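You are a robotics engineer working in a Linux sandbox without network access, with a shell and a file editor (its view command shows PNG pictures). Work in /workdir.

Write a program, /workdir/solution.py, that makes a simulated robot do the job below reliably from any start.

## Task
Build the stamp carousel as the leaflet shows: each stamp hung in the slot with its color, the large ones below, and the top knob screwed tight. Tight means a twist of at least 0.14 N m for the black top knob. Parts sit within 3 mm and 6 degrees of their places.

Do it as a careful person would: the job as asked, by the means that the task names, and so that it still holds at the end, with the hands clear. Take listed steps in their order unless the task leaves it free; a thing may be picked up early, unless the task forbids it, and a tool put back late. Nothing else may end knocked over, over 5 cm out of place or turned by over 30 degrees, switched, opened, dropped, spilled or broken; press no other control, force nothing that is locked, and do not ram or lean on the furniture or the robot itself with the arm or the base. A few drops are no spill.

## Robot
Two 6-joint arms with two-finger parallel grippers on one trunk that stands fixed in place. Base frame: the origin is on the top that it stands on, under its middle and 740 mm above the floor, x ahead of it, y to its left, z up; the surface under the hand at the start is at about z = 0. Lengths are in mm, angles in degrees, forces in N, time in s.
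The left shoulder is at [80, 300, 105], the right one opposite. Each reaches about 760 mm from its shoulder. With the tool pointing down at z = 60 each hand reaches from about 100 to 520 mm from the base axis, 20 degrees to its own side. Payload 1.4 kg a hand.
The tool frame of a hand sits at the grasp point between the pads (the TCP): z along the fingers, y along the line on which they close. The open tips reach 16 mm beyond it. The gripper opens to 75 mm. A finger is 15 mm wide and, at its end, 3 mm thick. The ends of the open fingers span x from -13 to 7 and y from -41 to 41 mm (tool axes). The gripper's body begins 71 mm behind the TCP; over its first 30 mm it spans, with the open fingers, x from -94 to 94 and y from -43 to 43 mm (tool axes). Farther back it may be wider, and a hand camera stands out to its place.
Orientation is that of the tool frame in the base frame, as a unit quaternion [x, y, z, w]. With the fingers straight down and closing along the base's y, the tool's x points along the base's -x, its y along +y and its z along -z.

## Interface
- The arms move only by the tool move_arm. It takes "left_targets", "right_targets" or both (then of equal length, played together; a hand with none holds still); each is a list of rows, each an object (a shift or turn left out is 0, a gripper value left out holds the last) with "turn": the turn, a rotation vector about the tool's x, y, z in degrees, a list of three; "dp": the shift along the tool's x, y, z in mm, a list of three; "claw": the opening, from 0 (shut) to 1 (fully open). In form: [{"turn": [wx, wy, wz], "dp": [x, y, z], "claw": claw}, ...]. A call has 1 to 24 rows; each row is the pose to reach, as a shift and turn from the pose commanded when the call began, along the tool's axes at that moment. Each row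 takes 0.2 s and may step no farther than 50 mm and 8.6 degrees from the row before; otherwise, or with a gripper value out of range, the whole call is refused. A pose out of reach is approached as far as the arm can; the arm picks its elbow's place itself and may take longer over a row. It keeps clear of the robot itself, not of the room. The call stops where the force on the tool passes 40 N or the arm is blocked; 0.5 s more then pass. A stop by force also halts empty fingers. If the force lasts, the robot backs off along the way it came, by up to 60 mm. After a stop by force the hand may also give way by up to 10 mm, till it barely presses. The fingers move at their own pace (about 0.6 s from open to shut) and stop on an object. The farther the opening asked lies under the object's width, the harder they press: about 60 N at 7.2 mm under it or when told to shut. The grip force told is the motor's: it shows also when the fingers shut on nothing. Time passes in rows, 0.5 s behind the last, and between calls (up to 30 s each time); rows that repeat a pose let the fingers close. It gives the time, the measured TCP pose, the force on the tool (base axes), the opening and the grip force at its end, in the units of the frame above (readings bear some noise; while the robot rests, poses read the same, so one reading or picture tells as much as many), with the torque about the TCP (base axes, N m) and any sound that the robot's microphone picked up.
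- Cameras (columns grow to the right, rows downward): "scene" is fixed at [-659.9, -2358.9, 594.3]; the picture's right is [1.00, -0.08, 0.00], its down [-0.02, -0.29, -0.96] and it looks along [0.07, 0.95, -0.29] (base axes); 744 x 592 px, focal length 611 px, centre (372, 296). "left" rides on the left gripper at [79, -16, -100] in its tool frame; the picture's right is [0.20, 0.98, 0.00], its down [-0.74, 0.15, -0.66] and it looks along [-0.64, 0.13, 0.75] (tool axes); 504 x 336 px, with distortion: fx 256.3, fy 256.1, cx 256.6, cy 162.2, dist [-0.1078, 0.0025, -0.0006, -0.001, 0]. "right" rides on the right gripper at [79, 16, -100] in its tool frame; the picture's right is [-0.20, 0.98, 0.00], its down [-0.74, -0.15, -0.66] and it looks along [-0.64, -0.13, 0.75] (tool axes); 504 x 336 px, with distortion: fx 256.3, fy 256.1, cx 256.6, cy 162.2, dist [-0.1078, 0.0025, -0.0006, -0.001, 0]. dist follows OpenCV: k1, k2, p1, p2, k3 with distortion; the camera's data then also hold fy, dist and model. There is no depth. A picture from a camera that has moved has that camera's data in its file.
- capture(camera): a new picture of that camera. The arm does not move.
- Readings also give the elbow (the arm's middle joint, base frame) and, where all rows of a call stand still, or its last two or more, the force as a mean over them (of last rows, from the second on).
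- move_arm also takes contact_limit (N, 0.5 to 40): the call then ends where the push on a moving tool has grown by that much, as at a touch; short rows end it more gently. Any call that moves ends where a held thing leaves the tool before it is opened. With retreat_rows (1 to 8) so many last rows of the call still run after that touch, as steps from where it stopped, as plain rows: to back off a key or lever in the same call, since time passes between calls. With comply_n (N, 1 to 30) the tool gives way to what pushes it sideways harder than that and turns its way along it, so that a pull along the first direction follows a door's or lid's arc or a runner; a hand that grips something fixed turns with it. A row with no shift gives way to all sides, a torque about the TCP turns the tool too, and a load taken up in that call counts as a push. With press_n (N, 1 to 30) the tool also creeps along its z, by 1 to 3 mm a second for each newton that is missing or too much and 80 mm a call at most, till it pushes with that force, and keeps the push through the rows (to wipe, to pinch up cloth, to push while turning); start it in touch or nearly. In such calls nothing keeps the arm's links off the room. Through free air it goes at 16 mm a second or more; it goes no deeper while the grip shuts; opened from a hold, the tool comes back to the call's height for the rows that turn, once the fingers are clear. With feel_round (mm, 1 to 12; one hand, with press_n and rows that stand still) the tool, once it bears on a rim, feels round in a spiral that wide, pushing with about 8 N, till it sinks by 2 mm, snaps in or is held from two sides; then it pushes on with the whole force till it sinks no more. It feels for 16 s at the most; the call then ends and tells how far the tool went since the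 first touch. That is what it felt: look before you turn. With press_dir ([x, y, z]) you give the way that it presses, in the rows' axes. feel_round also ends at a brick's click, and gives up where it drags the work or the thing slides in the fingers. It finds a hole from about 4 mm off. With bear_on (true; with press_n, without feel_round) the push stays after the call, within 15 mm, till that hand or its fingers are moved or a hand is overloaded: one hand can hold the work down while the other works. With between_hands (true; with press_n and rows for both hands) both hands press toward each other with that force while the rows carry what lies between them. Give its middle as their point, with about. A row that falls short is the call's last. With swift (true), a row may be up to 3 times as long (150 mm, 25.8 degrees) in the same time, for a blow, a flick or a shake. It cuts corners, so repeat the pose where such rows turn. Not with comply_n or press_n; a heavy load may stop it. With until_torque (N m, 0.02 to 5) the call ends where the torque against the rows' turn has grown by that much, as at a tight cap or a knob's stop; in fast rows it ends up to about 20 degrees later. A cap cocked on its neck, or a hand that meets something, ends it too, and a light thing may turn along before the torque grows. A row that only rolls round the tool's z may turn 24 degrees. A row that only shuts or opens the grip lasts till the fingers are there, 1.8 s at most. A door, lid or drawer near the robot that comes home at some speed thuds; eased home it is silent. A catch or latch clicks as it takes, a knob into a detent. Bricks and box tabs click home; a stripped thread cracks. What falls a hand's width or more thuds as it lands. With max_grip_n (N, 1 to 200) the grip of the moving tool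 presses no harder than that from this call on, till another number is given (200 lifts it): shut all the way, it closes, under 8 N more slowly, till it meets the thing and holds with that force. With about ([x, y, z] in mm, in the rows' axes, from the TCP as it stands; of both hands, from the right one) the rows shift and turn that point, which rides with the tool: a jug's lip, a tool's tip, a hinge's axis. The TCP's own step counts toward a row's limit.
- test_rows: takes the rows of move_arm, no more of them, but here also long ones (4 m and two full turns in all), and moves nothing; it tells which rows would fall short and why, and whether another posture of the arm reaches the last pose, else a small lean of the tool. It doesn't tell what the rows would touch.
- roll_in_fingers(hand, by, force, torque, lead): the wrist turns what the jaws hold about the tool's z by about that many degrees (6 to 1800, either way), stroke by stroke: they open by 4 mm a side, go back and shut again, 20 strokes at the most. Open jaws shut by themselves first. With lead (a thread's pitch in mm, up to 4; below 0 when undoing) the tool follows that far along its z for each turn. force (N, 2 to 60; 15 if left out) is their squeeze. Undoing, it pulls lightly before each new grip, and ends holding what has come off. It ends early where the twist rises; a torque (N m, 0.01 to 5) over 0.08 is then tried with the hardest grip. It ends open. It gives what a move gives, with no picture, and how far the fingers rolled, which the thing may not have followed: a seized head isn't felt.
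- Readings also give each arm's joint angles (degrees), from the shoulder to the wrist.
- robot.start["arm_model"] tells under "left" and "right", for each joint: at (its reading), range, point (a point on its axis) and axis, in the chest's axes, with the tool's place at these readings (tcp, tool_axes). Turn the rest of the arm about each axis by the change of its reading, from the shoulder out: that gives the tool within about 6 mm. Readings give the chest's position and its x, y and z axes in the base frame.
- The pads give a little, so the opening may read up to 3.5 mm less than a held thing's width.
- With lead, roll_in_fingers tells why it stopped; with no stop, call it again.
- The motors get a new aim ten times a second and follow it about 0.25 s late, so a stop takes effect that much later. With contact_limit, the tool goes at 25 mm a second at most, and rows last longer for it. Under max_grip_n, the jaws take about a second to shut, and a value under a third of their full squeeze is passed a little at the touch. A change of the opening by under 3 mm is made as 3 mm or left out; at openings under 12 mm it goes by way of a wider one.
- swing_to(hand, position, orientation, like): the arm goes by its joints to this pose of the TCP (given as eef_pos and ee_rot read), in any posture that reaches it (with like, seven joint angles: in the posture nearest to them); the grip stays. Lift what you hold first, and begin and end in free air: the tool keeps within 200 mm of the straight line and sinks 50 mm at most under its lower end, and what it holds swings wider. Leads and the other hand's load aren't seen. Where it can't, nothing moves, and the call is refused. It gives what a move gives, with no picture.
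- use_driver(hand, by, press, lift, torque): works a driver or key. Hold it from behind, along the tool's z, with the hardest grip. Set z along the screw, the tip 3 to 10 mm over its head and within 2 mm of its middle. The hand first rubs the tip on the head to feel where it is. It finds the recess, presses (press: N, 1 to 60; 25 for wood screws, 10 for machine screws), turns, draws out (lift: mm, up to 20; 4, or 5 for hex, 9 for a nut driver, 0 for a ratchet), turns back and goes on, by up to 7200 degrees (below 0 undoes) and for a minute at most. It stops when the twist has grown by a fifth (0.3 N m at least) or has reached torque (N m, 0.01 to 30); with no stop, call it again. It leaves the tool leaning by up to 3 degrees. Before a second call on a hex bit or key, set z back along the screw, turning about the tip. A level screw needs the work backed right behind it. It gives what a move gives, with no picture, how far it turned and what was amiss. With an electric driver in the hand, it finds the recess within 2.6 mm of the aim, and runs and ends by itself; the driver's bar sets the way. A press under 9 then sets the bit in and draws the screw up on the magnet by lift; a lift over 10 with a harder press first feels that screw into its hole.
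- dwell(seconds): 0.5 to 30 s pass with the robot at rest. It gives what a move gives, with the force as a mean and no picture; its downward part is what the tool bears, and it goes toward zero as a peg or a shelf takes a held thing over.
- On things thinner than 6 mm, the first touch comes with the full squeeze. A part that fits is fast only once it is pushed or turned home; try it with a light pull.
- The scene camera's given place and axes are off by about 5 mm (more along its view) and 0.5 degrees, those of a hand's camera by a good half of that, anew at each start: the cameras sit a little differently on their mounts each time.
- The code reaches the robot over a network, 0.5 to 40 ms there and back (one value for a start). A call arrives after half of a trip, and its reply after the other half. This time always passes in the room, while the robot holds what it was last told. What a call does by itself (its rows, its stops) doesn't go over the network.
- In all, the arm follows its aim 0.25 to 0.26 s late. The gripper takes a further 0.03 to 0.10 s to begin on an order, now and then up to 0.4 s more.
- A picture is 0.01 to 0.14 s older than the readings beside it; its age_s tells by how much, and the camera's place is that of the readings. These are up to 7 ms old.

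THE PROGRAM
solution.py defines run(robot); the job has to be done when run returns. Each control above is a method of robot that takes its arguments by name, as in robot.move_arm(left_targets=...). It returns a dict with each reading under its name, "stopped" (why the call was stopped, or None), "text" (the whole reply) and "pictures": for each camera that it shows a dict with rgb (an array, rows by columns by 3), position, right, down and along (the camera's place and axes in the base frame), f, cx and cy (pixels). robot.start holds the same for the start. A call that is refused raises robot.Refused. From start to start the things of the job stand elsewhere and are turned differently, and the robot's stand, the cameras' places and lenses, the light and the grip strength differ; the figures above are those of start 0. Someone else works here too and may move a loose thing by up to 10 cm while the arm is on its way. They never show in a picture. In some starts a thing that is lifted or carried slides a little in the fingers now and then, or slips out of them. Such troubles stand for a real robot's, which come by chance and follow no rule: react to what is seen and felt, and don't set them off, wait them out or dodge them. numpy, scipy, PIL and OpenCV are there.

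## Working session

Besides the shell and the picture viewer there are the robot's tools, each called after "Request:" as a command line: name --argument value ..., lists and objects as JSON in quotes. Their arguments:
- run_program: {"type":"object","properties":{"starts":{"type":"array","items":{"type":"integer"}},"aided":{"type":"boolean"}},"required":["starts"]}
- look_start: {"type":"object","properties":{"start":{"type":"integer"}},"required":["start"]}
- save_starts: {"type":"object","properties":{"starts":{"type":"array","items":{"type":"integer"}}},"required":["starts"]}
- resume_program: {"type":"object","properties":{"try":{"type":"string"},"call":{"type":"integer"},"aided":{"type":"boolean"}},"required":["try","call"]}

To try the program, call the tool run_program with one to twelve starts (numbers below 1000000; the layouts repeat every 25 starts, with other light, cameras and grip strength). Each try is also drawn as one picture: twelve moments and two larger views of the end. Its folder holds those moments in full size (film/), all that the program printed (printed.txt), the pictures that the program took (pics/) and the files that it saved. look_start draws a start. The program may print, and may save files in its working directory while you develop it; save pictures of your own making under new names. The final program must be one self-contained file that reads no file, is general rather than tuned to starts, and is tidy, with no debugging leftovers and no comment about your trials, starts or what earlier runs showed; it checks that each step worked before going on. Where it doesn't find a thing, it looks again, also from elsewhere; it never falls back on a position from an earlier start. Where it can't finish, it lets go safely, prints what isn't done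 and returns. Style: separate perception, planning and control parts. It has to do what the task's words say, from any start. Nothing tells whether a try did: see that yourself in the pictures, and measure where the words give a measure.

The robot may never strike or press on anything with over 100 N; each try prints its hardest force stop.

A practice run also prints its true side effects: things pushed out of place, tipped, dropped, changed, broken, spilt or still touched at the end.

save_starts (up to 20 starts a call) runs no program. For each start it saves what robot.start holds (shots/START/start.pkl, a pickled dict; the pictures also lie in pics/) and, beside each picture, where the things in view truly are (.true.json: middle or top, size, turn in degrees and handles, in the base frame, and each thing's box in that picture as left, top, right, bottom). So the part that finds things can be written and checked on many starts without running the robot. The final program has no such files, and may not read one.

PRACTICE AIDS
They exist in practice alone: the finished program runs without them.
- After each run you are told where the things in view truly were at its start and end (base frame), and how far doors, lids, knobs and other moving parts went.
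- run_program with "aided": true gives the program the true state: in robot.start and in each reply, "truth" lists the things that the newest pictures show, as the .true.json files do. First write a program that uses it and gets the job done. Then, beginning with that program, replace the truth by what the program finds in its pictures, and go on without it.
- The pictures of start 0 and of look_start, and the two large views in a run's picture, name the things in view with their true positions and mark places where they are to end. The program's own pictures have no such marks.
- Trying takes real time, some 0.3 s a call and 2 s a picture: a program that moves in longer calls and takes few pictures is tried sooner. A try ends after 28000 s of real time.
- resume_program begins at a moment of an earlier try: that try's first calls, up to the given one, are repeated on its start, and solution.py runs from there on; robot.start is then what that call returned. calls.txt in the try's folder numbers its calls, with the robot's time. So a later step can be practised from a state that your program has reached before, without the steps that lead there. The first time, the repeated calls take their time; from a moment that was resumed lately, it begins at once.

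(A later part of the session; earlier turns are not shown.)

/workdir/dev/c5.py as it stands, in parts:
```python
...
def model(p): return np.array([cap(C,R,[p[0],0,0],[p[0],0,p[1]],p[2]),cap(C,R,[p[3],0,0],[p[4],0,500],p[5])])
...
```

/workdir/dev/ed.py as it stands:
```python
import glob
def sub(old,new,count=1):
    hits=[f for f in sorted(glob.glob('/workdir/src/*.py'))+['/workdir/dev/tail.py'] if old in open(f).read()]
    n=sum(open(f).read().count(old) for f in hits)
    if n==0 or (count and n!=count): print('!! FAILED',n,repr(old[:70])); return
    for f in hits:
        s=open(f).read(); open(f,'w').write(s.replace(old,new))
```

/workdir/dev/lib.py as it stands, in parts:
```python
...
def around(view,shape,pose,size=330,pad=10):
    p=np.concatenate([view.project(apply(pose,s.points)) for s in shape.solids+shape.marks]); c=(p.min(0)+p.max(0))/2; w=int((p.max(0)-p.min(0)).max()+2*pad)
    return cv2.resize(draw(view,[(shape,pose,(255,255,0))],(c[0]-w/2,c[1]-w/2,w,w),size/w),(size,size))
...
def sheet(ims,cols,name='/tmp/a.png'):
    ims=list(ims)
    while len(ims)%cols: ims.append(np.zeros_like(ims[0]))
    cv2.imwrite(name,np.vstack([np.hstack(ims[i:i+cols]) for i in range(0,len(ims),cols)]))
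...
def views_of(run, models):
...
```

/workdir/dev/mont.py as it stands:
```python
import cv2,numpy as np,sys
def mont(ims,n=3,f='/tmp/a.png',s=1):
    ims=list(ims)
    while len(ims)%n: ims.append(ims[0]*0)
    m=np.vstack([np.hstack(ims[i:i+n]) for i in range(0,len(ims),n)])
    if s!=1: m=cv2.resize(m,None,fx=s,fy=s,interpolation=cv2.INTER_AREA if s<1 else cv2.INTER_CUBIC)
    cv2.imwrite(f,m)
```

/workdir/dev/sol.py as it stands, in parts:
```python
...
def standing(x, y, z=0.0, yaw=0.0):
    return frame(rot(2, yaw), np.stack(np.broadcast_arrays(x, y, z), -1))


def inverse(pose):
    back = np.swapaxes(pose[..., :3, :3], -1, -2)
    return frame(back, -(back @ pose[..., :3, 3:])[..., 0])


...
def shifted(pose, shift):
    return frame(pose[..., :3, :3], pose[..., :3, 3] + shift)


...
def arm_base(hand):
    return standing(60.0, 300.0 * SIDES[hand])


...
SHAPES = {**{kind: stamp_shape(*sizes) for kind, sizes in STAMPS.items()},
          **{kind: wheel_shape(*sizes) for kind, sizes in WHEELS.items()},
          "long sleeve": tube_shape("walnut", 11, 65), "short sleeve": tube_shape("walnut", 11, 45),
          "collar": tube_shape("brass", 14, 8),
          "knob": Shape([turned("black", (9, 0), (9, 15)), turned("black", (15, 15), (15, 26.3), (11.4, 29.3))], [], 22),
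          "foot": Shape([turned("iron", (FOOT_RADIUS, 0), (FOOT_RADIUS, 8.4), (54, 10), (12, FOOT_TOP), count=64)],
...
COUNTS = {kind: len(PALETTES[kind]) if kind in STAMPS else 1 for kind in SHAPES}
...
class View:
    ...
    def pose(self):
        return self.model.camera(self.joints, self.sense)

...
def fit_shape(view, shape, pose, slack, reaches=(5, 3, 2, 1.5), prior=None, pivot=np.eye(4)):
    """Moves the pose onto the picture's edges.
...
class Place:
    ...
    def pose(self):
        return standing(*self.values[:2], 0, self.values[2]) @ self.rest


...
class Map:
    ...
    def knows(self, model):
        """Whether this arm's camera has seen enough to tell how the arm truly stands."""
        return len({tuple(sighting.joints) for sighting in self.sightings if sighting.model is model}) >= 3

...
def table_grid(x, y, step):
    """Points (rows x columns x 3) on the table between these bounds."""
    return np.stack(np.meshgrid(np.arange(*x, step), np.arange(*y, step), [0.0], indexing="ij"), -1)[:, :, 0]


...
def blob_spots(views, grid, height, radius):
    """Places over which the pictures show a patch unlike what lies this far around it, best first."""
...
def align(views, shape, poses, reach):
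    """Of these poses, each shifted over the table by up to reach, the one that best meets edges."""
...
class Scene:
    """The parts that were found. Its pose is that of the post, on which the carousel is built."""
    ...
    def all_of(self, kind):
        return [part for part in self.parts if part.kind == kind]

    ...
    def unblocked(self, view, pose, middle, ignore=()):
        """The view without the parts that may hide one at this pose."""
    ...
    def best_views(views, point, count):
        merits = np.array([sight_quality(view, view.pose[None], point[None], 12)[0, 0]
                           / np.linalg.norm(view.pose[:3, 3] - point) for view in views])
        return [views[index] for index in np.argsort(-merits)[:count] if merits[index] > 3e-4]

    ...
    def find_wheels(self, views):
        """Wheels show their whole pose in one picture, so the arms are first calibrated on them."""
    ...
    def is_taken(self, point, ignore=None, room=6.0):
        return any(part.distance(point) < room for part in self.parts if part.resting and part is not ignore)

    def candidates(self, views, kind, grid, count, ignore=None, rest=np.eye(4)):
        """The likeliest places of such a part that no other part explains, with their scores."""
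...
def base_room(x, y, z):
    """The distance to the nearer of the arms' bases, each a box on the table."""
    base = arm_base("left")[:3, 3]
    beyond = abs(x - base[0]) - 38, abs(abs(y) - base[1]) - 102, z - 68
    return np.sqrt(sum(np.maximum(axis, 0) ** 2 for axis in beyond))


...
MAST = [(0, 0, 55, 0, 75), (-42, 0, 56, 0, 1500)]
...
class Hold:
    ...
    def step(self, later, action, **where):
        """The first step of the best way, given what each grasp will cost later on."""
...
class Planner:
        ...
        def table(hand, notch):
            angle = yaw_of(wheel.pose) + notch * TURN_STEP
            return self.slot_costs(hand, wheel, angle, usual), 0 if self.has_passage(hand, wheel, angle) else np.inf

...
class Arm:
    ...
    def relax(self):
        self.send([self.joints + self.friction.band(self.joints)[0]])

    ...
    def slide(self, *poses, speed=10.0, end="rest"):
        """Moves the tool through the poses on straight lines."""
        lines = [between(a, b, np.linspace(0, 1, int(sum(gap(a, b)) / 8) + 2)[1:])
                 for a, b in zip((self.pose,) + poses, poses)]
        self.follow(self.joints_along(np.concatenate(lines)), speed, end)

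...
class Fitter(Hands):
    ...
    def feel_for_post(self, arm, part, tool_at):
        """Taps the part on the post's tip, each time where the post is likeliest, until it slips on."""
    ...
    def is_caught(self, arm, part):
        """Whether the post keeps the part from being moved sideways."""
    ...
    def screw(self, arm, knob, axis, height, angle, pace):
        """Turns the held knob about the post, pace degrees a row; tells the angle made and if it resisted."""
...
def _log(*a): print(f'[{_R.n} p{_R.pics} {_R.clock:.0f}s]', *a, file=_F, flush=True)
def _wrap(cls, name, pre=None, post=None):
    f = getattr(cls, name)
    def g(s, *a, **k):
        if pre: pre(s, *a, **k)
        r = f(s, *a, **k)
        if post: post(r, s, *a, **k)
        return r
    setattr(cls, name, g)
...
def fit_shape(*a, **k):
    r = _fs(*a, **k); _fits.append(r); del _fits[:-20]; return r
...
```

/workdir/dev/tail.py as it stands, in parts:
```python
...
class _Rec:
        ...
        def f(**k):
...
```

```bash
cd /workdir; cp /tmp/src_038/* src/; cd dev; python3 - <<'E'
from ed import sub
sub('''            if part.pose[2, 3] < POST_TOP - 1.2 and self.is_caught(arm, part):
                self.post_shifts[arm.hand] = part.pose[:2, 3] - self.scene.pose[:2, 3]
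                return part.pose[:2, 3]
''','''            caught = part.pose[2, 3] < POST_TOP - 1.2 and self.is_caught(arm, part)
            if caught and (part.kind != "knob" or self.takes_thread(arm, part)):
                self.post_shifts[arm.hand] = part.pose[:2, 3] - self.scene.pose[:2, 3]
                return
''')
sub('''    def lower(self, arm, part, lowest):''','''    def takes_thread(self, arm, knob):
        """Gives the knob a first turn; tells whether the thread then holds it against a light pull."""
        self.screw(arm, knob, knob.pose, -55, 5)
        start = arm.pose
        arm.slide(shifted(start, 7 * UP), speed=3, end="push")
        arm.relax()
        return arm.pose[2, 3] - start[2, 3] < 3.5

    def lower(self, arm, part, lowest):''')
sub('''            post = self.feel_for_post(arm, part, tool_at)
            if part.kind == "knob":
                self.screw(arm, part, post, part.pose[2, 3], -55, 5)
''','''            self.feel_for_post(arm, part, tool_at)
            if part.kind == "knob":
''')
sub('''    def screw(self, arm, knob, axis, height, angle, pace):
        """Turns the held knob about the post, pace degrees a row; tells the angle made and if it resisted."""
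''','''    def screw(self, arm, knob, pose, angle, pace):
        """Turns the knob held at this pose, pace degrees a row; tells the angle made and if it resisted."""
''')
sub('''standing(*axis, height - 1 + PITCH * angles / 360, before + angles)''','''standing(*pose[:2, 3], pose[2, 3] - 1 + PITCH * angles / 360, before + angles)''')
sub('''self.screw(arm, knob, pose[:2, 3], pose[2, 3], step.angle, pace)''','''self.screw(arm, knob, pose, step.angle, pace)''')
sub('''_wrap(Job, 'lower',''','''_wrap(Job, 'takes_thread', None, lambda r, s, a, p: _log('  thread holds', r, p.pose[:3, 3] - s.scene.pose[:3, 3]))
_wrap(Job, 'lower',''')
E
cat > f1.py <<'E'
from lib import *
run = '/workdir/runs/' + sys.argv[1]
S = Scene(); V = views_of(run, S.map.models); T = V[-1].truth
print({k:(v.get('centre')) for k,v in T.items() if 'foot' in k or 'wheel' in k or 'post' in k})
S.find_wheels(V[:2]); n = int(sys.argv[2]); k = 2
while k < n:
    j = k
    while j < n and V[j].model is V[k].model and j - k < 6: j += 1
    S.find_wheels(V[k:j]); k = j
    views = [v for v in V[:j] if S.map.knows(v.model)]
    found = S.candidates(views, 'foot', table_grid(S.TABLE, (-700, 1100), 3), 9)
    print(j, V[j-1].model.hand, S.planner.hands if 0 else [h for h,m in S.map.models.items() if S.map.knows(m)], [(round(s, 2), p.pose[:2, 3].round().tolist()) for s, p, _ in found])
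ims=[]
for s,p,kind in sorted(found,key=lambda f:-f[0])[:3]:
    for v in S.best_views(views, p.pose[:3, 3] + 8 * UP, 4): ims.append(around(v, SHAPES[kind], inverse(v.pose) @ p.pose, 330, 25))
sheet(ims,4)
E
python3 f1.py 038_start208 38
```

```text
{'large stamp wheel': [400.0, 468.0, 15.0], 'small stamp wheel': [516.0, -58.0, 15.0]}
8 left ['left'] [(np.float64(0.25), [39.0, 297.0]), (np.float64(0.22), [615.0, 120.0]), (np.float64(0.39), [-2.0, -7.0]), (np.float64(0.33), [622.0, 281.0]), (np.float64(0.19), [249.0, 168.0]), (np.float64(0.2), [500.0, 66.0]), (np.float64(0.31), [624.0, 357.0]), (np.float64(0.23), [336.0, 235.0]), (np.float64(0.34), [44.0, -331.0])]
14 right ['left', 'right'] [(np.float64(0.25), [42.0, -318.0]), (np.float64(0.28), [291.0, -381.0]), (np.float64(0.3), [338.0, -349.0]), (np.float64(0.3), [289.0, -287.0]), (np.float64(0.31), [42.0, 298.0]), (np.float64(0.29), [615.0, 128.0]), (np.float64(0.47), [-6.0, -5.0]), (np.float64(0.21), [286.0, -202.0]), (np.float64(0.27), [491.0, -288.0])]
20 left ['left', 'right'] [(np.float64(0.22), [42.0, -318.0]), (np.float64(0.31), [45.0, 297.0]), (np.float64(0.3), [291.0, -379.0]), (np.float64(0.26), [613.0, 131.0]), (np.float64(0.31), [336.0, -347.0]), (np.float64(0.32), [287.0, -287.0]), (np.float64(0.4), [-4.0, -3.0]), (np.float64(0.22), [287.0, -200.0]), (np.float64(0.31), [487.0, -288.0])]
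26 right ['left', 'right'] [(np.float64(0.25), [274.0, -349.0]), (np.float64(0.34), [290.0, -288.0]), (np.float64(0.19), [42.0, -317.0]), (np.float64(0.22), [288.0, -202.0]), (np.float64(0.38), [621.0, 127.0]), (np.float64(0.35), [-2.0, -7.0]), (np.float64(0.31), [45.0, 296.0]), (np.float64(0.27), [464.0, -202.0]), (np.float64(0.28), [473.0, -289.0])]
32 left ['left', 'right'] [(np.float64(0.24), [274.0, -349.0]), (np.float64(0.21), [41.0, -314.0]), (np.float64(0.33), [288.0, -288.0]), (np.float64(0.36), [-3.0, -7.0]), (np.float64(0.2), [288.0, -203.0]), (np.float64(0.37), [621.0, 124.0]), (np.float64(0.28), [45.0, 298.0]), (np.float64(0.26), [464.0, -202.0]), (np.float64(0.32), [470.0, -289.0])]
38 right ['left', 'right'] [(np.float64(0.26), [274.0, -349.0]), (np.float64(0.25), [39.0, -313.0]), (np.float64(0.28), [290.0, -288.0]), (np.float64(0.37), [-3.0, -7.0]), (np.float64(0.17), [39.0, 301.0]), (np.float64(0.43), [616.0, -556.0]), (np.float64(0.21), [286.0, -202.0]), (np.float64(0.3), [616.0, 117.0]), (np.float64(0.3), [462.0, -202.0])]
```

View /tmp/a.png

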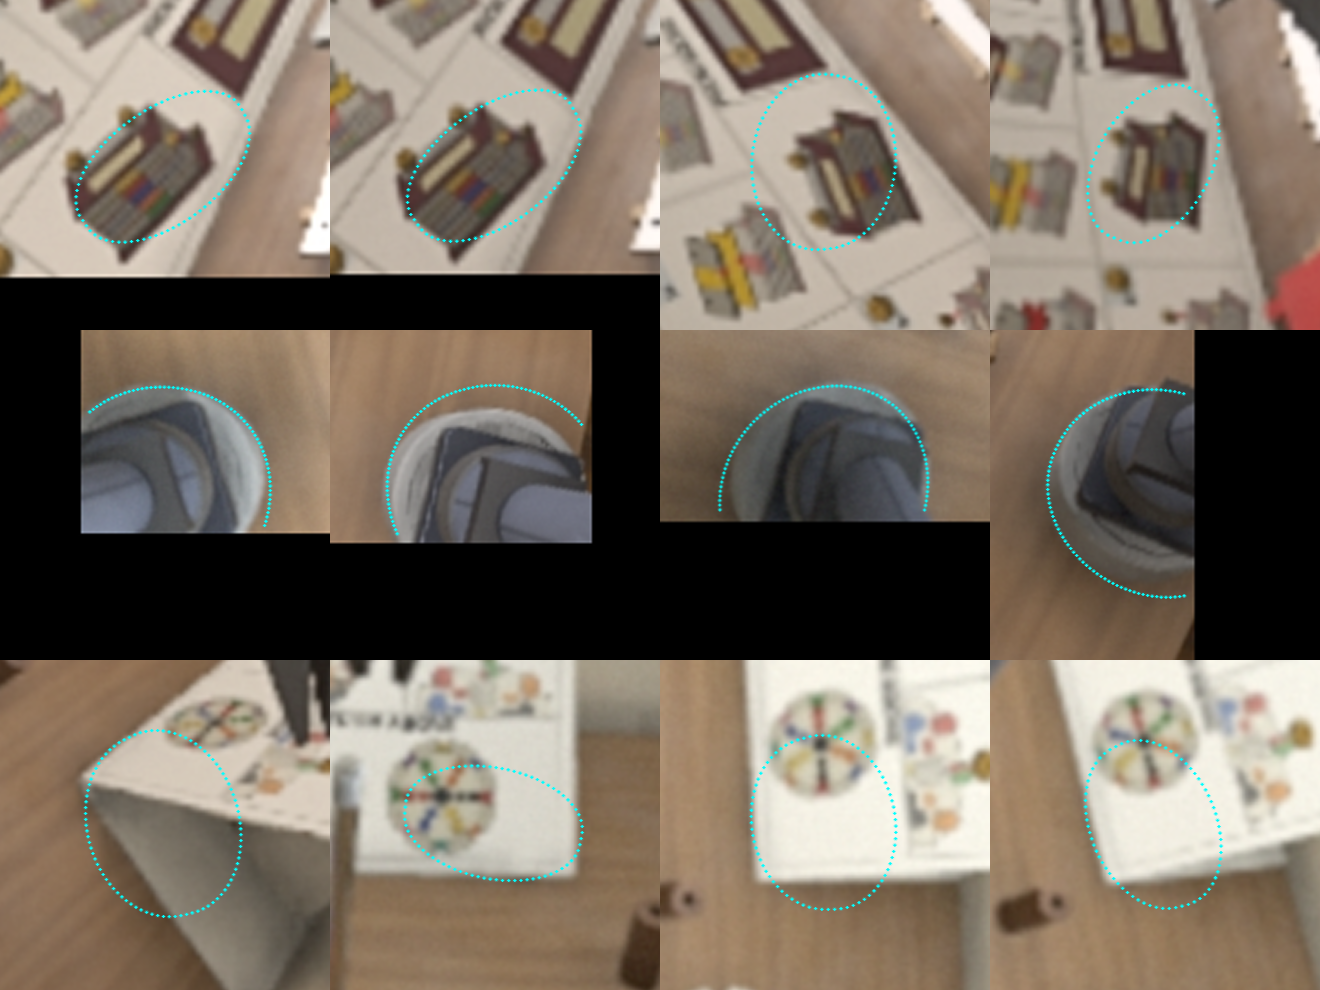

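```bash
cd /workdir/dev; cat >> f1.py <<'E'
ims=[]
pose=standing(*map(float,sys.argv[3:5]))
for v in S.best_views(views, pose[:3, 3] + 8 * UP, 8): ims.append(around(v, SHAPES['foot'], inverse(v.pose) @ pose, 330, 35))
sheet(ims,4)
sp=blob_spots(views, table_grid(S.TABLE, (-700, 1100), 3), 8, 75); print(sp[:30,:2].tolist())
E
python3 f1.py 038_start208 38 336 235 | tail -1
```

```text
[[501.0, -91.0], [264.0, -373.0], [57.0, -283.0], [288.0, -280.0], [9.0, 11.0], [63.0, 293.0], [618.0, -526.0], [300.0, -202.0], [588.0, 107.0], [480.0, -214.0], [465.0, -283.0], [348.0, 257.0], [480.0, 68.0], [516.0, -361.0], [618.0, -667.0], [324.0, -466.0], [618.0, 248.0], [-30.0, 320.0], [438.0, 398.0], [219.0, 158.0], [396.0, 32.0], [330.0, 464.0], [480.0, -532.0], [462.0, 527.0], [246.0, -673.0], [195.0, 899.0], [468.0, -685.0], [120.0, -52.0], [456.0, 896.0], [42.0, 899.0]]
```

View /tmp/a.png

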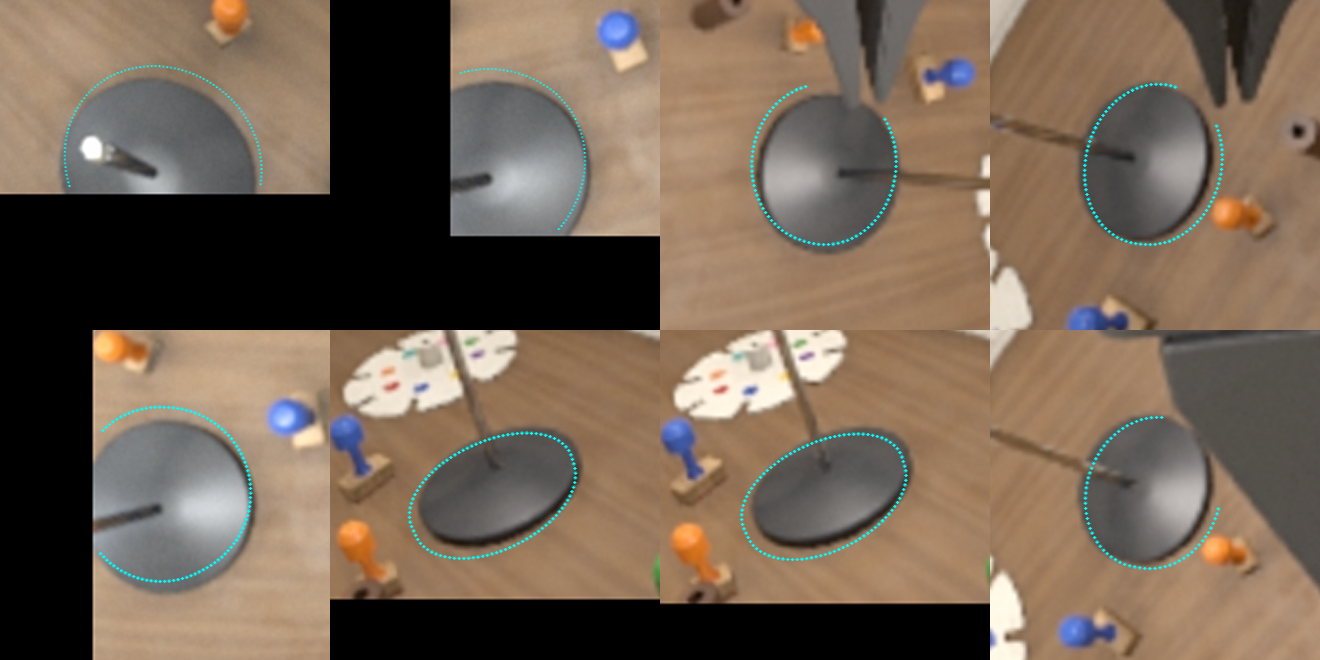

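```bash
cd /workdir/dev; cat > f2.py <<'E'
from lib import *
import time
def trial2(views, spot, slack, reaches):
    shape = SHAPES['foot']
    pose = align(views, shape, [standing(*spot)], 30)
    fits = [fit_shape(view, shape, inverse(view.pose) @ pose, slack, reaches) for view in views]
    weights = np.minimum([fit.samples for fit in fits], 70)
    return weights @ [fit.support for fit in fits] / (weights.sum() + 8), pose[:2,3]
for run in sorted(glob.glob('/workdir/runs/'+sys.argv[1])):
    if not os.path.exists(run+'/views.pkl') or not os.path.exists(run+'/pics/000_left.json'): continue
    S = Scene(); V = views_of(run, S.map.models)[:20]
    if len(V) < 14 or V[0].index: continue
    S.find_wheels(V[:2]); k = 2; print(run[-12:])
    while k < 14:
        j = k
        while j < len(V) and V[j].model is V[k].model and j - k < 6: j += 1
        S.find_wheels(V[k:j]); k = j
        views = [v for v in V[:j] if S.map.knows(v.model)]
        t0=time.time()
        spots=[s for s in blob_spots(views, table_grid(S.TABLE, (-700, 1100), 3), 8, 75) if not S.is_taken(s)] if views else []
        out=[]
        for name,slack,reaches in (('old',(1.5,1.5,1,.3,.3,5),(3,2,1.5)),('new',(4,4,2,.5,.5,5),(7,5,3,2,1.5))):
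            f=[]
            for n,spot in enumerate(spots):
                best=[S.unblocked(v, standing(*spot), 8) for v in S.best_views(views, spot+8*UP, 3)]
                if best: f.append((*trial2(best,spot,slack,reaches),n))
            f.sort(key=lambda x:-x[0]); out.append(name+' '+' '.join(f'{s:.2f}@{p[0]:.0f},{p[1]:.0f}#{n}' for s,p,n in f[:2]))
        print('  ',j,len(spots),f'{time.time()-t0:.0f}s',' | '.join(out),flush=True)
E
(python3 f2.py '03[0-4]_*' > /tmp/f2a.txt &  python3 f2.py '038_*' > /tmp/f2b.txt;  python3 f2.py '02[56]_*' >> /tmp/f2b.txt; wait); cat /tmp/f2a.txt /tmp/f2b.txt
```

```text
033_start203
   8 33 1s old 0.95@355,130#7 0.46@296,-394#24 | new 0.67@355,130#7 0.46@299,-313#25
   14 30 2s old 0.84@345,131#12 0.42@-5,-5#1 | new 0.83@345,131#12 0.45@615,-25#4
034_start203
   8 31 1s old 0.95@357,133#7 0.38@301,-317#24 | new 0.79@357,133#7 0.47@636,-31#26
   14 33 3s old 0.94@343,132#11 0.39@615,-27#4 | new 0.83@343,132#11 0.43@-6,-5#1
034_start204
   8 0 0s old  | new 
   14 20 1s old 0.79@329,-162#0 0.47@288,-604#3 | new 0.95@329,-162#0 0.69@-19,-1#11
034_start205
   8 28 1s old 0.38@-21,-5#5 0.38@89,-442#18 | new 0.93@325,2#3 0.47@-21,-5#5
   14 32 3s old 0.94@323,-8#1 0.40@-21,7#10 | new 0.95@323,-8#1 0.51@-21,7#10
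034_start207
   8 25 1s old 0.93@325,444#1 0.42@612,281#21 | new 0.93@325,444#1 0.46@612,281#21
   14 32 2s old 0.93@324,442#2 0.38@-19,-9#7 | new 0.93@324,442#2 0.45@522,458#25
038_start203
   8 34 2s old 0.78@355,130#7 0.42@297,-316#26 | new 0.78@355,130#7 0.47@636,-34#29
   14 33 2s old 0.94@342,131#12 0.40@615,-28#4 | new 0.94@342,131#12 0.41@615,-28#4
038_start204
   8 0 0s old  | new 
   14 21 1s old 0.95@328,-162#0 0.65@-13,2#10 | new 0.96@328,-162#0 0.73@-13,2#10
038_start208
   8 22 1s old 0.44@467,-214#17 0.42@324,-296#14 | new 0.96@336,235#7 0.49@324,-296#14
   14 31 3s old 0.96@345,241#12 0.47@-6,-5#6 | new 0.96@345,241#12 0.46@-6,-5#6
038_start209
   8 29 2s old 0.93@333,144#7 0.49@-11,-5#2 | new 0.94@333,144#7 0.84@336,134#6
   14 32 2s old 0.95@329,140#10 0.46@-16,-2#1 | new 0.95@329,140#10 0.50@-16,-2#1
038_start210
   8 26 1s old 0.58@346,137#6 0.46@10,-11#0 | new 0.94@346,137#6 0.39@489,-306#21
   14 26 2s old 0.58@346,137#6 0.46@10,-11#0 | new 0.94@346,137#6 0.39@489,-306#21
038_start211
   8 23 1s old 0.89@348,-164#12 0.44@-3,-6#0 | new 0.46@-3,-6#0 0.44@348,-164#12
   14 30 2s old 0.75@333,-165#4 0.43@-8,-6#6 | new 0.95@333,-165#4 0.44@-8,-6#6
```

```bash
cd /workdir/dev; python3 - <<'E'
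from ed import sub
sub('''def base_room(x, y, z):
    """The distance to the nearer of the arms' bases, each a box on the table."""
    base = arm_base("left")[:3, 3]
    beyond = abs(x - base[0]) - 38, abs(abs(y) - base[1]) - 102, z - 68
    return np.sqrt(sum(np.maximum(axis, 0) ** 2 for axis in beyond))


''','')
sub('''def links(joints):
''','''def body_room(x, y, z):
    """The distance to the robot's fixed pieces: the arms' bases, and the mast with its stand."""
    def beyond(*axes):
        return np.sqrt(sum(np.maximum(axis, 0) ** 2 for axis in axes))

    base = arm_base("left")[:3, 3]
    return np.min([beyond(abs(x - base[0]) - 38, abs(abs(y) - base[1]) - 102, z - 68),
                   beyond(np.hypot(x, y) - 55, z - 75), beyond(np.hypot(x + 42, y) - 56)], 0)


def links(joints):
''')
sub('base_room(x, y, z))','body_room(x, y, z))')
sub('''MAST = [(0, 0, 55, 0, 75), (-42, 0, 56, 0, 1500)]
''','')
sub(' in body] + MAST',' in body]')
sub("upright columns, the arms' bases, the bench's bounds and a floor.","upright columns, the robot's body, the bench's bounds and a floor.")
sub('''        spots = blob_spots(views, grid, middle, 75 if kind == "foot" else 20)
        found = []
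''','''        spots = blob_spots(views, grid, middle, 75 if kind == "foot" else 20)
        spots, found = spots[body_room(*spots.T) > 0.4 * SHAPES[kind].radius], []
''')
sub('''        count = 8 + sum(COUNTS[kind] - len(self.all_of(kind)) for kind in kinds)
''','''        count = 8 + sum(COUNTS[kind] - len(self.all_of(kind)) for kind in kinds) + 30 * ("foot" in kinds)
''')
sub('''    fits = [fit_shape(view, shape, inverse(view.pose) @ pose, (1.5, 1.5, 1, 0.3, 0.3, 5), (3, 2, 1.5),
                      pivot=inverse(rest)) for view in views]
''','''    slack, reaches = (4, (7, 5, 3, 2, 1.5)) if kind == "foot" else (1.5, (3, 2, 1.5))
    fits = [fit_shape(view, shape, inverse(view.pose) @ pose, (slack, slack, 1, 0.3, 0.3, 5), reaches, pivot=inverse(rest))
            for view in views]
''')
E
python3 f1.py 038_start208 20 336 235 | cut -c1-400 | head -5; cd ../runs; grep -h "robot's body\|other arm\|posture" 03[2-8]*/trace.txt | cut -c1-140; cat ../dev/body3.py | head -40
```

```text
{'large stamp wheel': [400.0, 468.0, 15.0], 'small stamp wheel': [516.0, -58.0, 15.0]}
8 left ['left'] [(np.float64(0.41), [615.0, 120.0]), (np.float64(0.32), [622.0, 281.0]), (np.float64(0.23), [249.0, 168.0]), (np.float64(0.25), [500.0, 66.0]), (np.float64(0.3), [624.0, 357.0]), (np.float64(0.96), [336.0, 235.0]), (np.float64(0.25), [211.0, 443.0]), (np.float64(0.25), [267.0, 49.0]), (np.float64(0.24), [96.0, -64.0])]
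14 right ['left', 'right'] [(np.float64(0.34), [291.0, -381.0]), (np.float64(0.32), [338.0, -349.0]), (np.float64(0.33), [289.0, -287.0]), (np.float64(0.37), [615.0, 128.0]), (np.float64(0.22), [286.0, -202.0]), (np.float64(0.32), [491.0, -288.0]), (np.float64(0.27), [461.0, -201.0]), (np.float64(0.38), [497.0, -348.0]), (np.float64(0.21), [249.0, 170.0])]
20 left ['left', 'right'] [(np.float64(0.3), [291.0, -379.0]), (np.float64(0.4), [613.0, 131.0]), (np.float64(0.3), [336.0, -347.0]), (np.float64(0.33), [287.0, -287.0]), (np.float64(0.21), [287.0, -200.0]), (np.float64(0.29), [487.0, -288.0]), (np.float64(0.27), [461.0, -201.0]), (np.float64(0.39), [497.0, -344.0]), (np.float64(0.96), [344.0, 239.0])]
[[501.0, -88.0], [60.0, -292.0], [75.0, 311.0], [261.0, -373.0], [585.0, 101.0], [342.0, -373.0], [291.0, -277.0], [12.0, 11.0], [297.0, -202.0], [507.0, -280.0], [477.0, -211.0], [519.0, -358.0], [342.0, 263.0], [216.0, 158.0], [480.0, 68.0], [618.0, 248.0], [618.0, 311.0], [333.0, -463.0], [327.0, 473.0], [405.0, 545.0], [441.0, 395.0], [603.0, -520.0], [483.0, -532.0], [396.0, 35.0], [600.0, -6
[483 p126 971s]   TROUBLE row 13 (row 13: the arm can't take that pose from this posture; short by 31.0 mm and 5.0 degrees)
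[639 p155 1238s]   TROUBLE row 6 (row 6: the arm would meet the robot's body; short by 6.0 mm and 0.0 degrees)
[703 p169 1376s]   TROUBLE row 6 (row 6: the arm would meet the robot's body; short by 4.0 mm and 0.0 degrees)
[266 p70 528s]   TROUBLE row 5 (row 5: the arm would meet the robot's body; short by 4.0 mm and 0.0 degrees)
[456 p109 939s]   TROUBLE row 9 (row 9: the arm would meet the other arm; short by 4.0 mm and 0.0 degrees)
[463 p110 950s]   TROUBLE row 6 (row 6: the arm would meet the robot's body; short by 4.0 mm and 0.0 degrees)
[473 p111 970s]   TROUBLE row 5 (row 5: the arm would meet the robot's body; short by 4.0 mm and 0.0 degrees)
[575 p131 1159s]   TROUBLE row 4 (row 4: the arm can't take that pose from this posture; short by 10.0 mm and 2.0 degrees)
[805 p184 1600s]    STOP stopped in row 10 (right hand): the force on the tool passed its limit at 40 N (the readings are from after the sto
[807 p184 1602s]   TROUBLE stopped in row 10 (right hand): the force on the tool passed its limit at 40 N (the readings are from after the s
[378 p95 785s]   TROUBLE row 12 (row 12: the arm would meet the other arm; short by 6.0 mm and 0.0 degrees)
[385 p96 795s]   TROUBLE row 13 (row 13: the arm would meet the other arm; short by 8.0 mm and 0.0 degrees)
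[392 p97 806s]   TROUBLE row 12 (row 12: the arm would meet the other arm; short by 6.0 mm and 0.0 degrees)
[399 p98 816s]   TROUBLE row 13 (row 13: the arm would meet the other arm; short by 9.0 mm and 0.0 degrees)
[406 p99 827s]   TROUBLE row 12 (row 12: the arm would meet the other arm; short by 3.0 mm and 0.0 degrees)
[413 p100 837s]   TROUBLE row 12 (row 12: the arm would meet the other arm; short by 6.0 mm and 0.0 degrees)
[420 p101 847s]   TROUBLE row 13 (row 13: the arm would meet the other arm; short by 8.0 mm and 0.0 degrees)
[427 p102 858s]   TROUBLE row 12 (row 12: the arm would meet the other arm; short by 4.0 mm and 0.0 degrees)
[434 p103 868s]   TROUBLE row 12 (row 12: the arm would meet the other arm; short by 3.0 mm and 0.0 degrees)
[441 p104 878s]   TROUBLE row 13 (row 13: the arm would meet the other arm; short by 6.0 mm and 0.0 degrees)
[448 p105 889s]   TROUBLE row 12 (row 12: the arm would meet the other arm; short by 3.0 mm and 0.0 degrees)
[455 p106 899s]   TROUBLE row 13 (row 13: the arm would meet the other arm; short by 9.0 mm and 0.0 degrees)
[462 p107 910s]   TROUBLE row 12 (row 12: the arm would meet the other arm; short by 5.0 mm and 0.0 degrees)
[469 p108 920s]   TROUBLE row 12 (row 12: the arm would meet the other arm; short by 6.0 mm and 0.0 degrees)
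[476 p109 930s]   TROUBLE row 13 (row 13: the arm would meet the other arm; short by 7.0 mm and 0.0 degrees)
[483 p110 940s]   TROUBLE row 12 (row 12: the arm would meet the other arm; short by 6.0 mm and 0.0 degrees)
[490 p111 951s]   TROUBLE row 12 (row 12: the arm would meet the other arm; short by 3.0 mm and 0.0 degrees)
[497 p112 961s]   TROUBLE row 13 (row 13: the arm would meet the other arm; short by 7.0 mm and 0.0 degrees)
[504 p113 971s]   TROUBLE row 12 (row 12: the arm would meet the other arm; short by 3.0 mm and 0.0 degrees)
[511 p114 981s]   TROUBLE row 12 (row 12: the arm would meet the other arm; short by 5.0 mm and 0.0 degrees)
[518 p115 992s]   TROUBLE row 13 (row 13: the arm would meet the other arm; short by 5.0 mm and 0.0 degrees)
[525 p116 1003s]   TROUBLE row 13 (row 13: the arm would meet the other arm; short by 8.0 mm and 0.0 degrees)
[532 p117 1013s]   TROUBLE row 13 (row 13: the arm would meet the other arm; short by 7.0 mm and 0.0 degrees)
[539 p118 1024s]   TROUBLE row 13 (row 13: the arm would meet the other arm; short by 6.0 mm and 0.0 degrees)
[546 p119 1035s]   TROUBLE row 12 (row 12: the arm would meet the other arm; short by 4.0 mm and 0.0 degrees)
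[553 p120 1045s]   TROUBLE row 12 (row 12: the arm would meet the other arm; short by 4.0 mm and 0.0 degrees)
[560 p121 1056s]   TROUBLE row 12 (row 12: the arm would meet the other arm; short by 6.0 mm and 0.0 degrees)
[567 p122 1066s]   TROUBLE row 12 (row 12: the arm would meet the other arm; short by 6.0 mm and 0.0 degrees)
[574 p123 1076s]   TROUBLE row 12 (row 12: the arm would meet the other arm; short by 4.0 mm and 0.0 degrees)
[581 p124 1087s]   TROUBLE row 12 (row 12: the arm would meet the other arm; short by 5.0 mm and 0.0 degrees)
[588 p125 1097s]   TROUBLE row 13 (row 13: the arm would meet the other arm; short by 7.0 mm and 0.0 degrees)
[595 p126 1107s]   TROUBLE row 12 (row 12: the arm would meet the other arm; short by 4.0 mm and 0.0 degrees)
[698 p147 1314s]   TROUBLE row 6 (row 6: the arm would meet the robot's body; short by 3.0 mm and 1.0 degrees)
[692 p166 1338s]   TROUBLE row 16 (row 16: the arm would meet the other arm; short by 6.0 mm and 1.0 degrees)
[699 p167 1349s]   TROUBLE row 9 (row 9: the arm would meet the other arm; short by 5.0 mm and 0.0 degrees)
[706 p168 1358s]   TROUBLE row 7 (row 7: the arm would meet the other arm; short by 11.0 mm and 0.0 degrees)
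[713 p169 1368s]   TROUBLE row 9 (row 9: the arm would meet the other arm; short by 5.0 mm and 0.0 degrees)
[720 p170 1378s]   TROUBLE row 7 (row 7: the arm would meet the other arm; short by 7.0 mm and 0.0 degrees)
[727 p171 1388s]   TROUBLE row 9 (row 9: the arm would meet the other arm; short by 6.0 mm and 0.0 degrees)
[362 p90 746s]   TROUBLE row 8 (row 8: the arm would meet the robot's body; short by 6.0 mm and 0.0 degrees)
[372 p91 765s]   TROUBLE row 5 (row 5: the arm would meet the robot's body; short by 4.0 mm and 0.0 degrees)
[381 p92 783s]   TROUBLE row 6 (row 6: the arm would meet the robot's body; short by 3.0 mm and 0.0 degrees)
[388 p93 794s]   TROUBLE row 8 (row 8: the arm would meet the robot's body; short by 6.0 mm and 0.0 degrees)
[624 p146 1257s]   TROUBLE row 13 (row 13: the arm can't take that pose from this posture; short by 30.0 mm and 5.0 degrees)
[453 p113 934s]   TROUBLE row 3 (row 3: the arm would meet the other arm; short by 3.0 mm and 1.0 degrees)
[460 p114 946s]   TROUBLE row 5 (row 5: the arm would meet the other arm; short by 5.0 mm and 0.0 degrees)
[467 p115 959s]   TROUBLE row 14 (row 14: the arm would meet the other arm; short by 3.0 mm and 0.0 degrees)
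[474 p116 971s]   TROUBLE row 5 (row 5: the arm would meet the other arm; short by 4.0 mm and 0.0 degrees)
[348 p84 709s]   TROUBLE row 7 (row 7: the arm would meet the robot's body; short by 9.0 mm and 0.0 degrees)
[355 p85 718s]   TROUBLE row 6 (row 6: the arm would meet the robot's body; short by 5.0 mm and 0.0 degrees)
[362 p86 727s]   TROUBLE row 6 (row 6: the arm would meet the robot's body; short by 4.0 mm and 0.0 degrees)
[370 p87 743s]   TROUBLE row 3 (row 3: the arm would meet the robot's body; short by 7.0 mm and 0.0 degrees)
[350 p91 696s]   TROUBLE row 8 (row 8: the arm would meet the robot's body; short by 4.0 mm and 0.0 degrees)
[600 p148 1166s]   TROUBLE row 5 (row 5: the arm would meet the robot's body; short by 4.0 mm and 0.0 degrees)
[607 p149 1177s]   TROUBLE row 6 (row 6: the arm would meet the robot's body; short by 4.0 mm and 0.0 degrees)
import sys, pickle
sys.path.insert(0, '/workdir/dev')
from sol import *
import sol
def run(robot):
    rng = np.random.default_rng(robot.start['left_eef_pos'][0].__hash__() % 1000); out = []
    arms = {hand: Arm(robot, hand, ArmModel(hand)) for hand in SIDES}
    for hand, arm in arms.items():
        arm.synchronize(); arm.grip(SHUT); arm.follow([parked(hand)], end='roughly')
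    for hand, arm in arms.items():
        base = arm_base(hand); other = arm_base('left' if hand == 'right' else 'right')[:3, 3]
        for where, count in (('other', 260), ('mast', 260)):
            n = 0
            while n < count:
                centre = other if where == 'other' else np.array([-20., 0, 0])
                a = rng.uniform(-180, 180); r = rng.uniform(50, 170) if where == 'other' else rng.uniform(60, 170); z = rng.choice([rng.uniform(0, 70), rng.uniform(20, 260)])
                place = centre + direction(a) * r + z * UP
                if place[0] < -30: continue
                tool = tool_pose(place, rng.uniform(0, 360), rng.uniform(-45, 60))
                away = direction(a) + (0.6 * direction(0) if where == 'mast' else 0)
                hover = shifted(tool, unit(away) * 130)
                q = solve_joints(inverse(base) @ between(hover, tool, np.linspace(0, 1, 8)))
                if joint_room(q).min() < 3 or own_room(q, hand).min() < 15: continue
                n += 1
                rows = np.vstack([np.linspace(arm.command, q[0], 8)[1:], q[-1:]])
                arm.claw = 43 / 75
                try: rep = robot.test_rows(**arm._rows(rows))
                except robot.Refused as e: rep = {'text': 'REFUSED ' + str(e)}
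                out.append((hand, where, hover, tool, rep['text']))
    pickle.dump((out, {h: a.joints for h, a in arms.items()}), open('body3.pkl', 'wb'))
```

```bash
cd /workdir/runs; for d in 038_*; do grep -B3 -E "TROUBLE.*(robot's body|other arm|posture)" $d/trace.txt | grep -E "TAKE|SLOT|TABLE|POST|TURN|TROUBLE" | sed "s/^/${d: -3} /" | cut -c1-130; done; cat ../dev/c1.py | head -40
```

```text
203 [355 p89 732s] TAKE right large red stamp cost 1.4 tilt 33 way 1 ang 0.0 [142.5 213.2   0. ]
203 [362 p90 746s]   TROUBLE row 8 (row 8: the arm would meet the robot's body; short by 6.0 mm and 0.0 degrees)
203 [362 p90 746s] TAKE left large red stamp cost 1.9 tilt 25 way 0 ang 0.0 [142.5 213.2   0. ]
203 [372 p91 765s]   TROUBLE row 5 (row 5: the arm would meet the robot's body; short by 4.0 mm and 0.0 degrees)
203 [372 p91 765s] TAKE right large red stamp cost 2.6 tilt 40 way 0 ang 0.0 [142.5 213.2   0. ]
203 [381 p92 783s]   TROUBLE row 6 (row 6: the arm would meet the robot's body; short by 3.0 mm and 0.0 degrees)
203 [381 p92 783s] TAKE right large red stamp cost 2.9 tilt 33 way 1 ang 0.0 [142.5 213.3   0. ]
203 [388 p93 794s]   TROUBLE row 8 (row 8: the arm would meet the robot's body; short by 6.0 mm and 0.0 degrees)
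203 [622 p146 1253s] POST left collar cost 0.2 tilt 41 way 0 ang 0.0 [  0.   0. 188.]
203 [624 p146 1257s]   TROUBLE row 13 (row 13: the arm can't take that pose from this posture; short by 30.0 mm and 5.0 degrees)
204 [444 p112 913s] TAKE right large orange stamp cost 2.7 tilt 40 way 3 ang 0.0 [152.9 267.7   0. ]
204 [453 p113 934s]   TROUBLE row 3 (row 3: the arm would meet the other arm; short by 3.0 mm and 1.0 degrees)
204 [453 p113 934s] TAKE right large orange stamp cost 4.0 tilt 52 way 1 ang 0.0 [153.  267.7   0. ]
204 [460 p114 946s]   TROUBLE row 5 (row 5: the arm would meet the other arm; short by 5.0 mm and 0.0 degrees)
204 [460 p114 946s] TAKE right large orange stamp cost 4.2 tilt 40 way 3 ang 0.0 [152.9 267.8   0. ]
204 [467 p115 959s]   TROUBLE row 14 (row 14: the arm would meet the other arm; short by 3.0 mm and 0.0 degrees)
204 [467 p115 959s] TAKE right large orange stamp cost 5.5 tilt 52 way 1 ang 0.0 [152.9 267.8   0. ]
204 [474 p116 971s]   TROUBLE row 5 (row 5: the arm would meet the other arm; short by 4.0 mm and 0.0 degrees)
209 [339 p83 694s] TAKE left large pink stamp cost 2.7 tilt 12 way 0 ang 0.0 [136.4 378.7   0. ]
209 [348 p84 709s]   TROUBLE row 7 (row 7: the arm would meet the robot's body; short by 9.0 mm and 0.0 degrees)
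209 [348 p84 709s] TAKE left large pink stamp cost 3.8 tilt 12 way 0 ang 0.0 [136.4 378.7   0. ]
209 [355 p85 718s]   TROUBLE row 6 (row 6: the arm would meet the robot's body; short by 5.0 mm and 0.0 degrees)
209 [355 p85 718s] TAKE left large pink stamp cost 6.4 tilt 12 way 0 ang 0.0 [136.4 378.8   0. ]
209 [362 p86 727s]   TROUBLE row 6 (row 6: the arm would meet the robot's body; short by 4.0 mm and 0.0 degrees)
209 [362 p86 727s] TAKE left large purple stamp cost 5.6 tilt 25 way 0 ang 0.0 [ 76.  427.4   0. ]
209 [370 p87 743s]   TROUBLE row 3 (row 3: the arm would meet the robot's body; short by 7.0 mm and 0.0 degrees)
210 [342 p90 679s] TAKE left large purple stamp cost 0.9 tilt 25 way 0 ang 0.0 [151.9 398.5   0. ]
210 [350 p91 696s]   TROUBLE row 8 (row 8: the arm would meet the robot's body; short by 4.0 mm and 0.0 degrees)
211 [591 p147 1147s] TAKE right small red stamp cost 7.6 tilt 0 way 2 ang 0.0 [ 129.  -325.4    0. ]
211 [600 p148 1166s]   TROUBLE row 5 (row 5: the arm would meet the robot's body; short by 4.0 mm and 0.0 degrees)
211 [600 p148 1166s] TAKE right small red stamp cost 8.7 tilt 0 way 2 ang 0.0 [ 129.  -325.4    0. ]
211 [607 p149 1177s]   TROUBLE row 6 (row 6: the arm would meet the robot's body; short by 4.0 mm and 0.0 degrees)
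from lib import *
def job_at(run,n):
    j=pickle.load(open(f'/workdir/runs/{run}/st/{n}.pkl','rb')); return j
def show(j,st):
    a=j.arms[st.hand]; tool=st.pose@st.grasp
    q=a.model.joints(tool); pts,t=links(q); nb=arm_base(st.hand)
    print(st.hand,st.part,'cost',round(st.cost,1),'way',st.way,'tool',tool[:3,3],'z',tool[:3,2],'x',tool[:3,0],'q',q)
    print('  nominal tool',(nb@t)[:3,3],'links',apply(nb,pts).round().tolist(),'cam',(nb@t@a.model.mount)[:3,3],'own',own_room(q[None],st.hand))
    print('  base err',a.model.errors[:12])
if __name__=='__main__':
    j=job_at('034_start203',798); show(j,j.planner.thread([j.scene.one('knob')]))
    j=job_at('034_start204',370); show(j,j.planner.hang([s for s in j.scene.all_of('large stamp') if not s.fitted]))
    for n in sorted(int(f[:-4]) for f in os.listdir('/workdir/runs/034_start203/st')):
        if n in range(255,266) or n in range(445,473) or n in range(560,575):
            j=job_at('034_start203',n); k='large stamp' if n<500 else 'small stamp'
            st=j.planner.hang([s for s in j.scene.all_of(k) if not s.fitted]); print(n,st.action)
            if st.action=='take': show(j,st)
```

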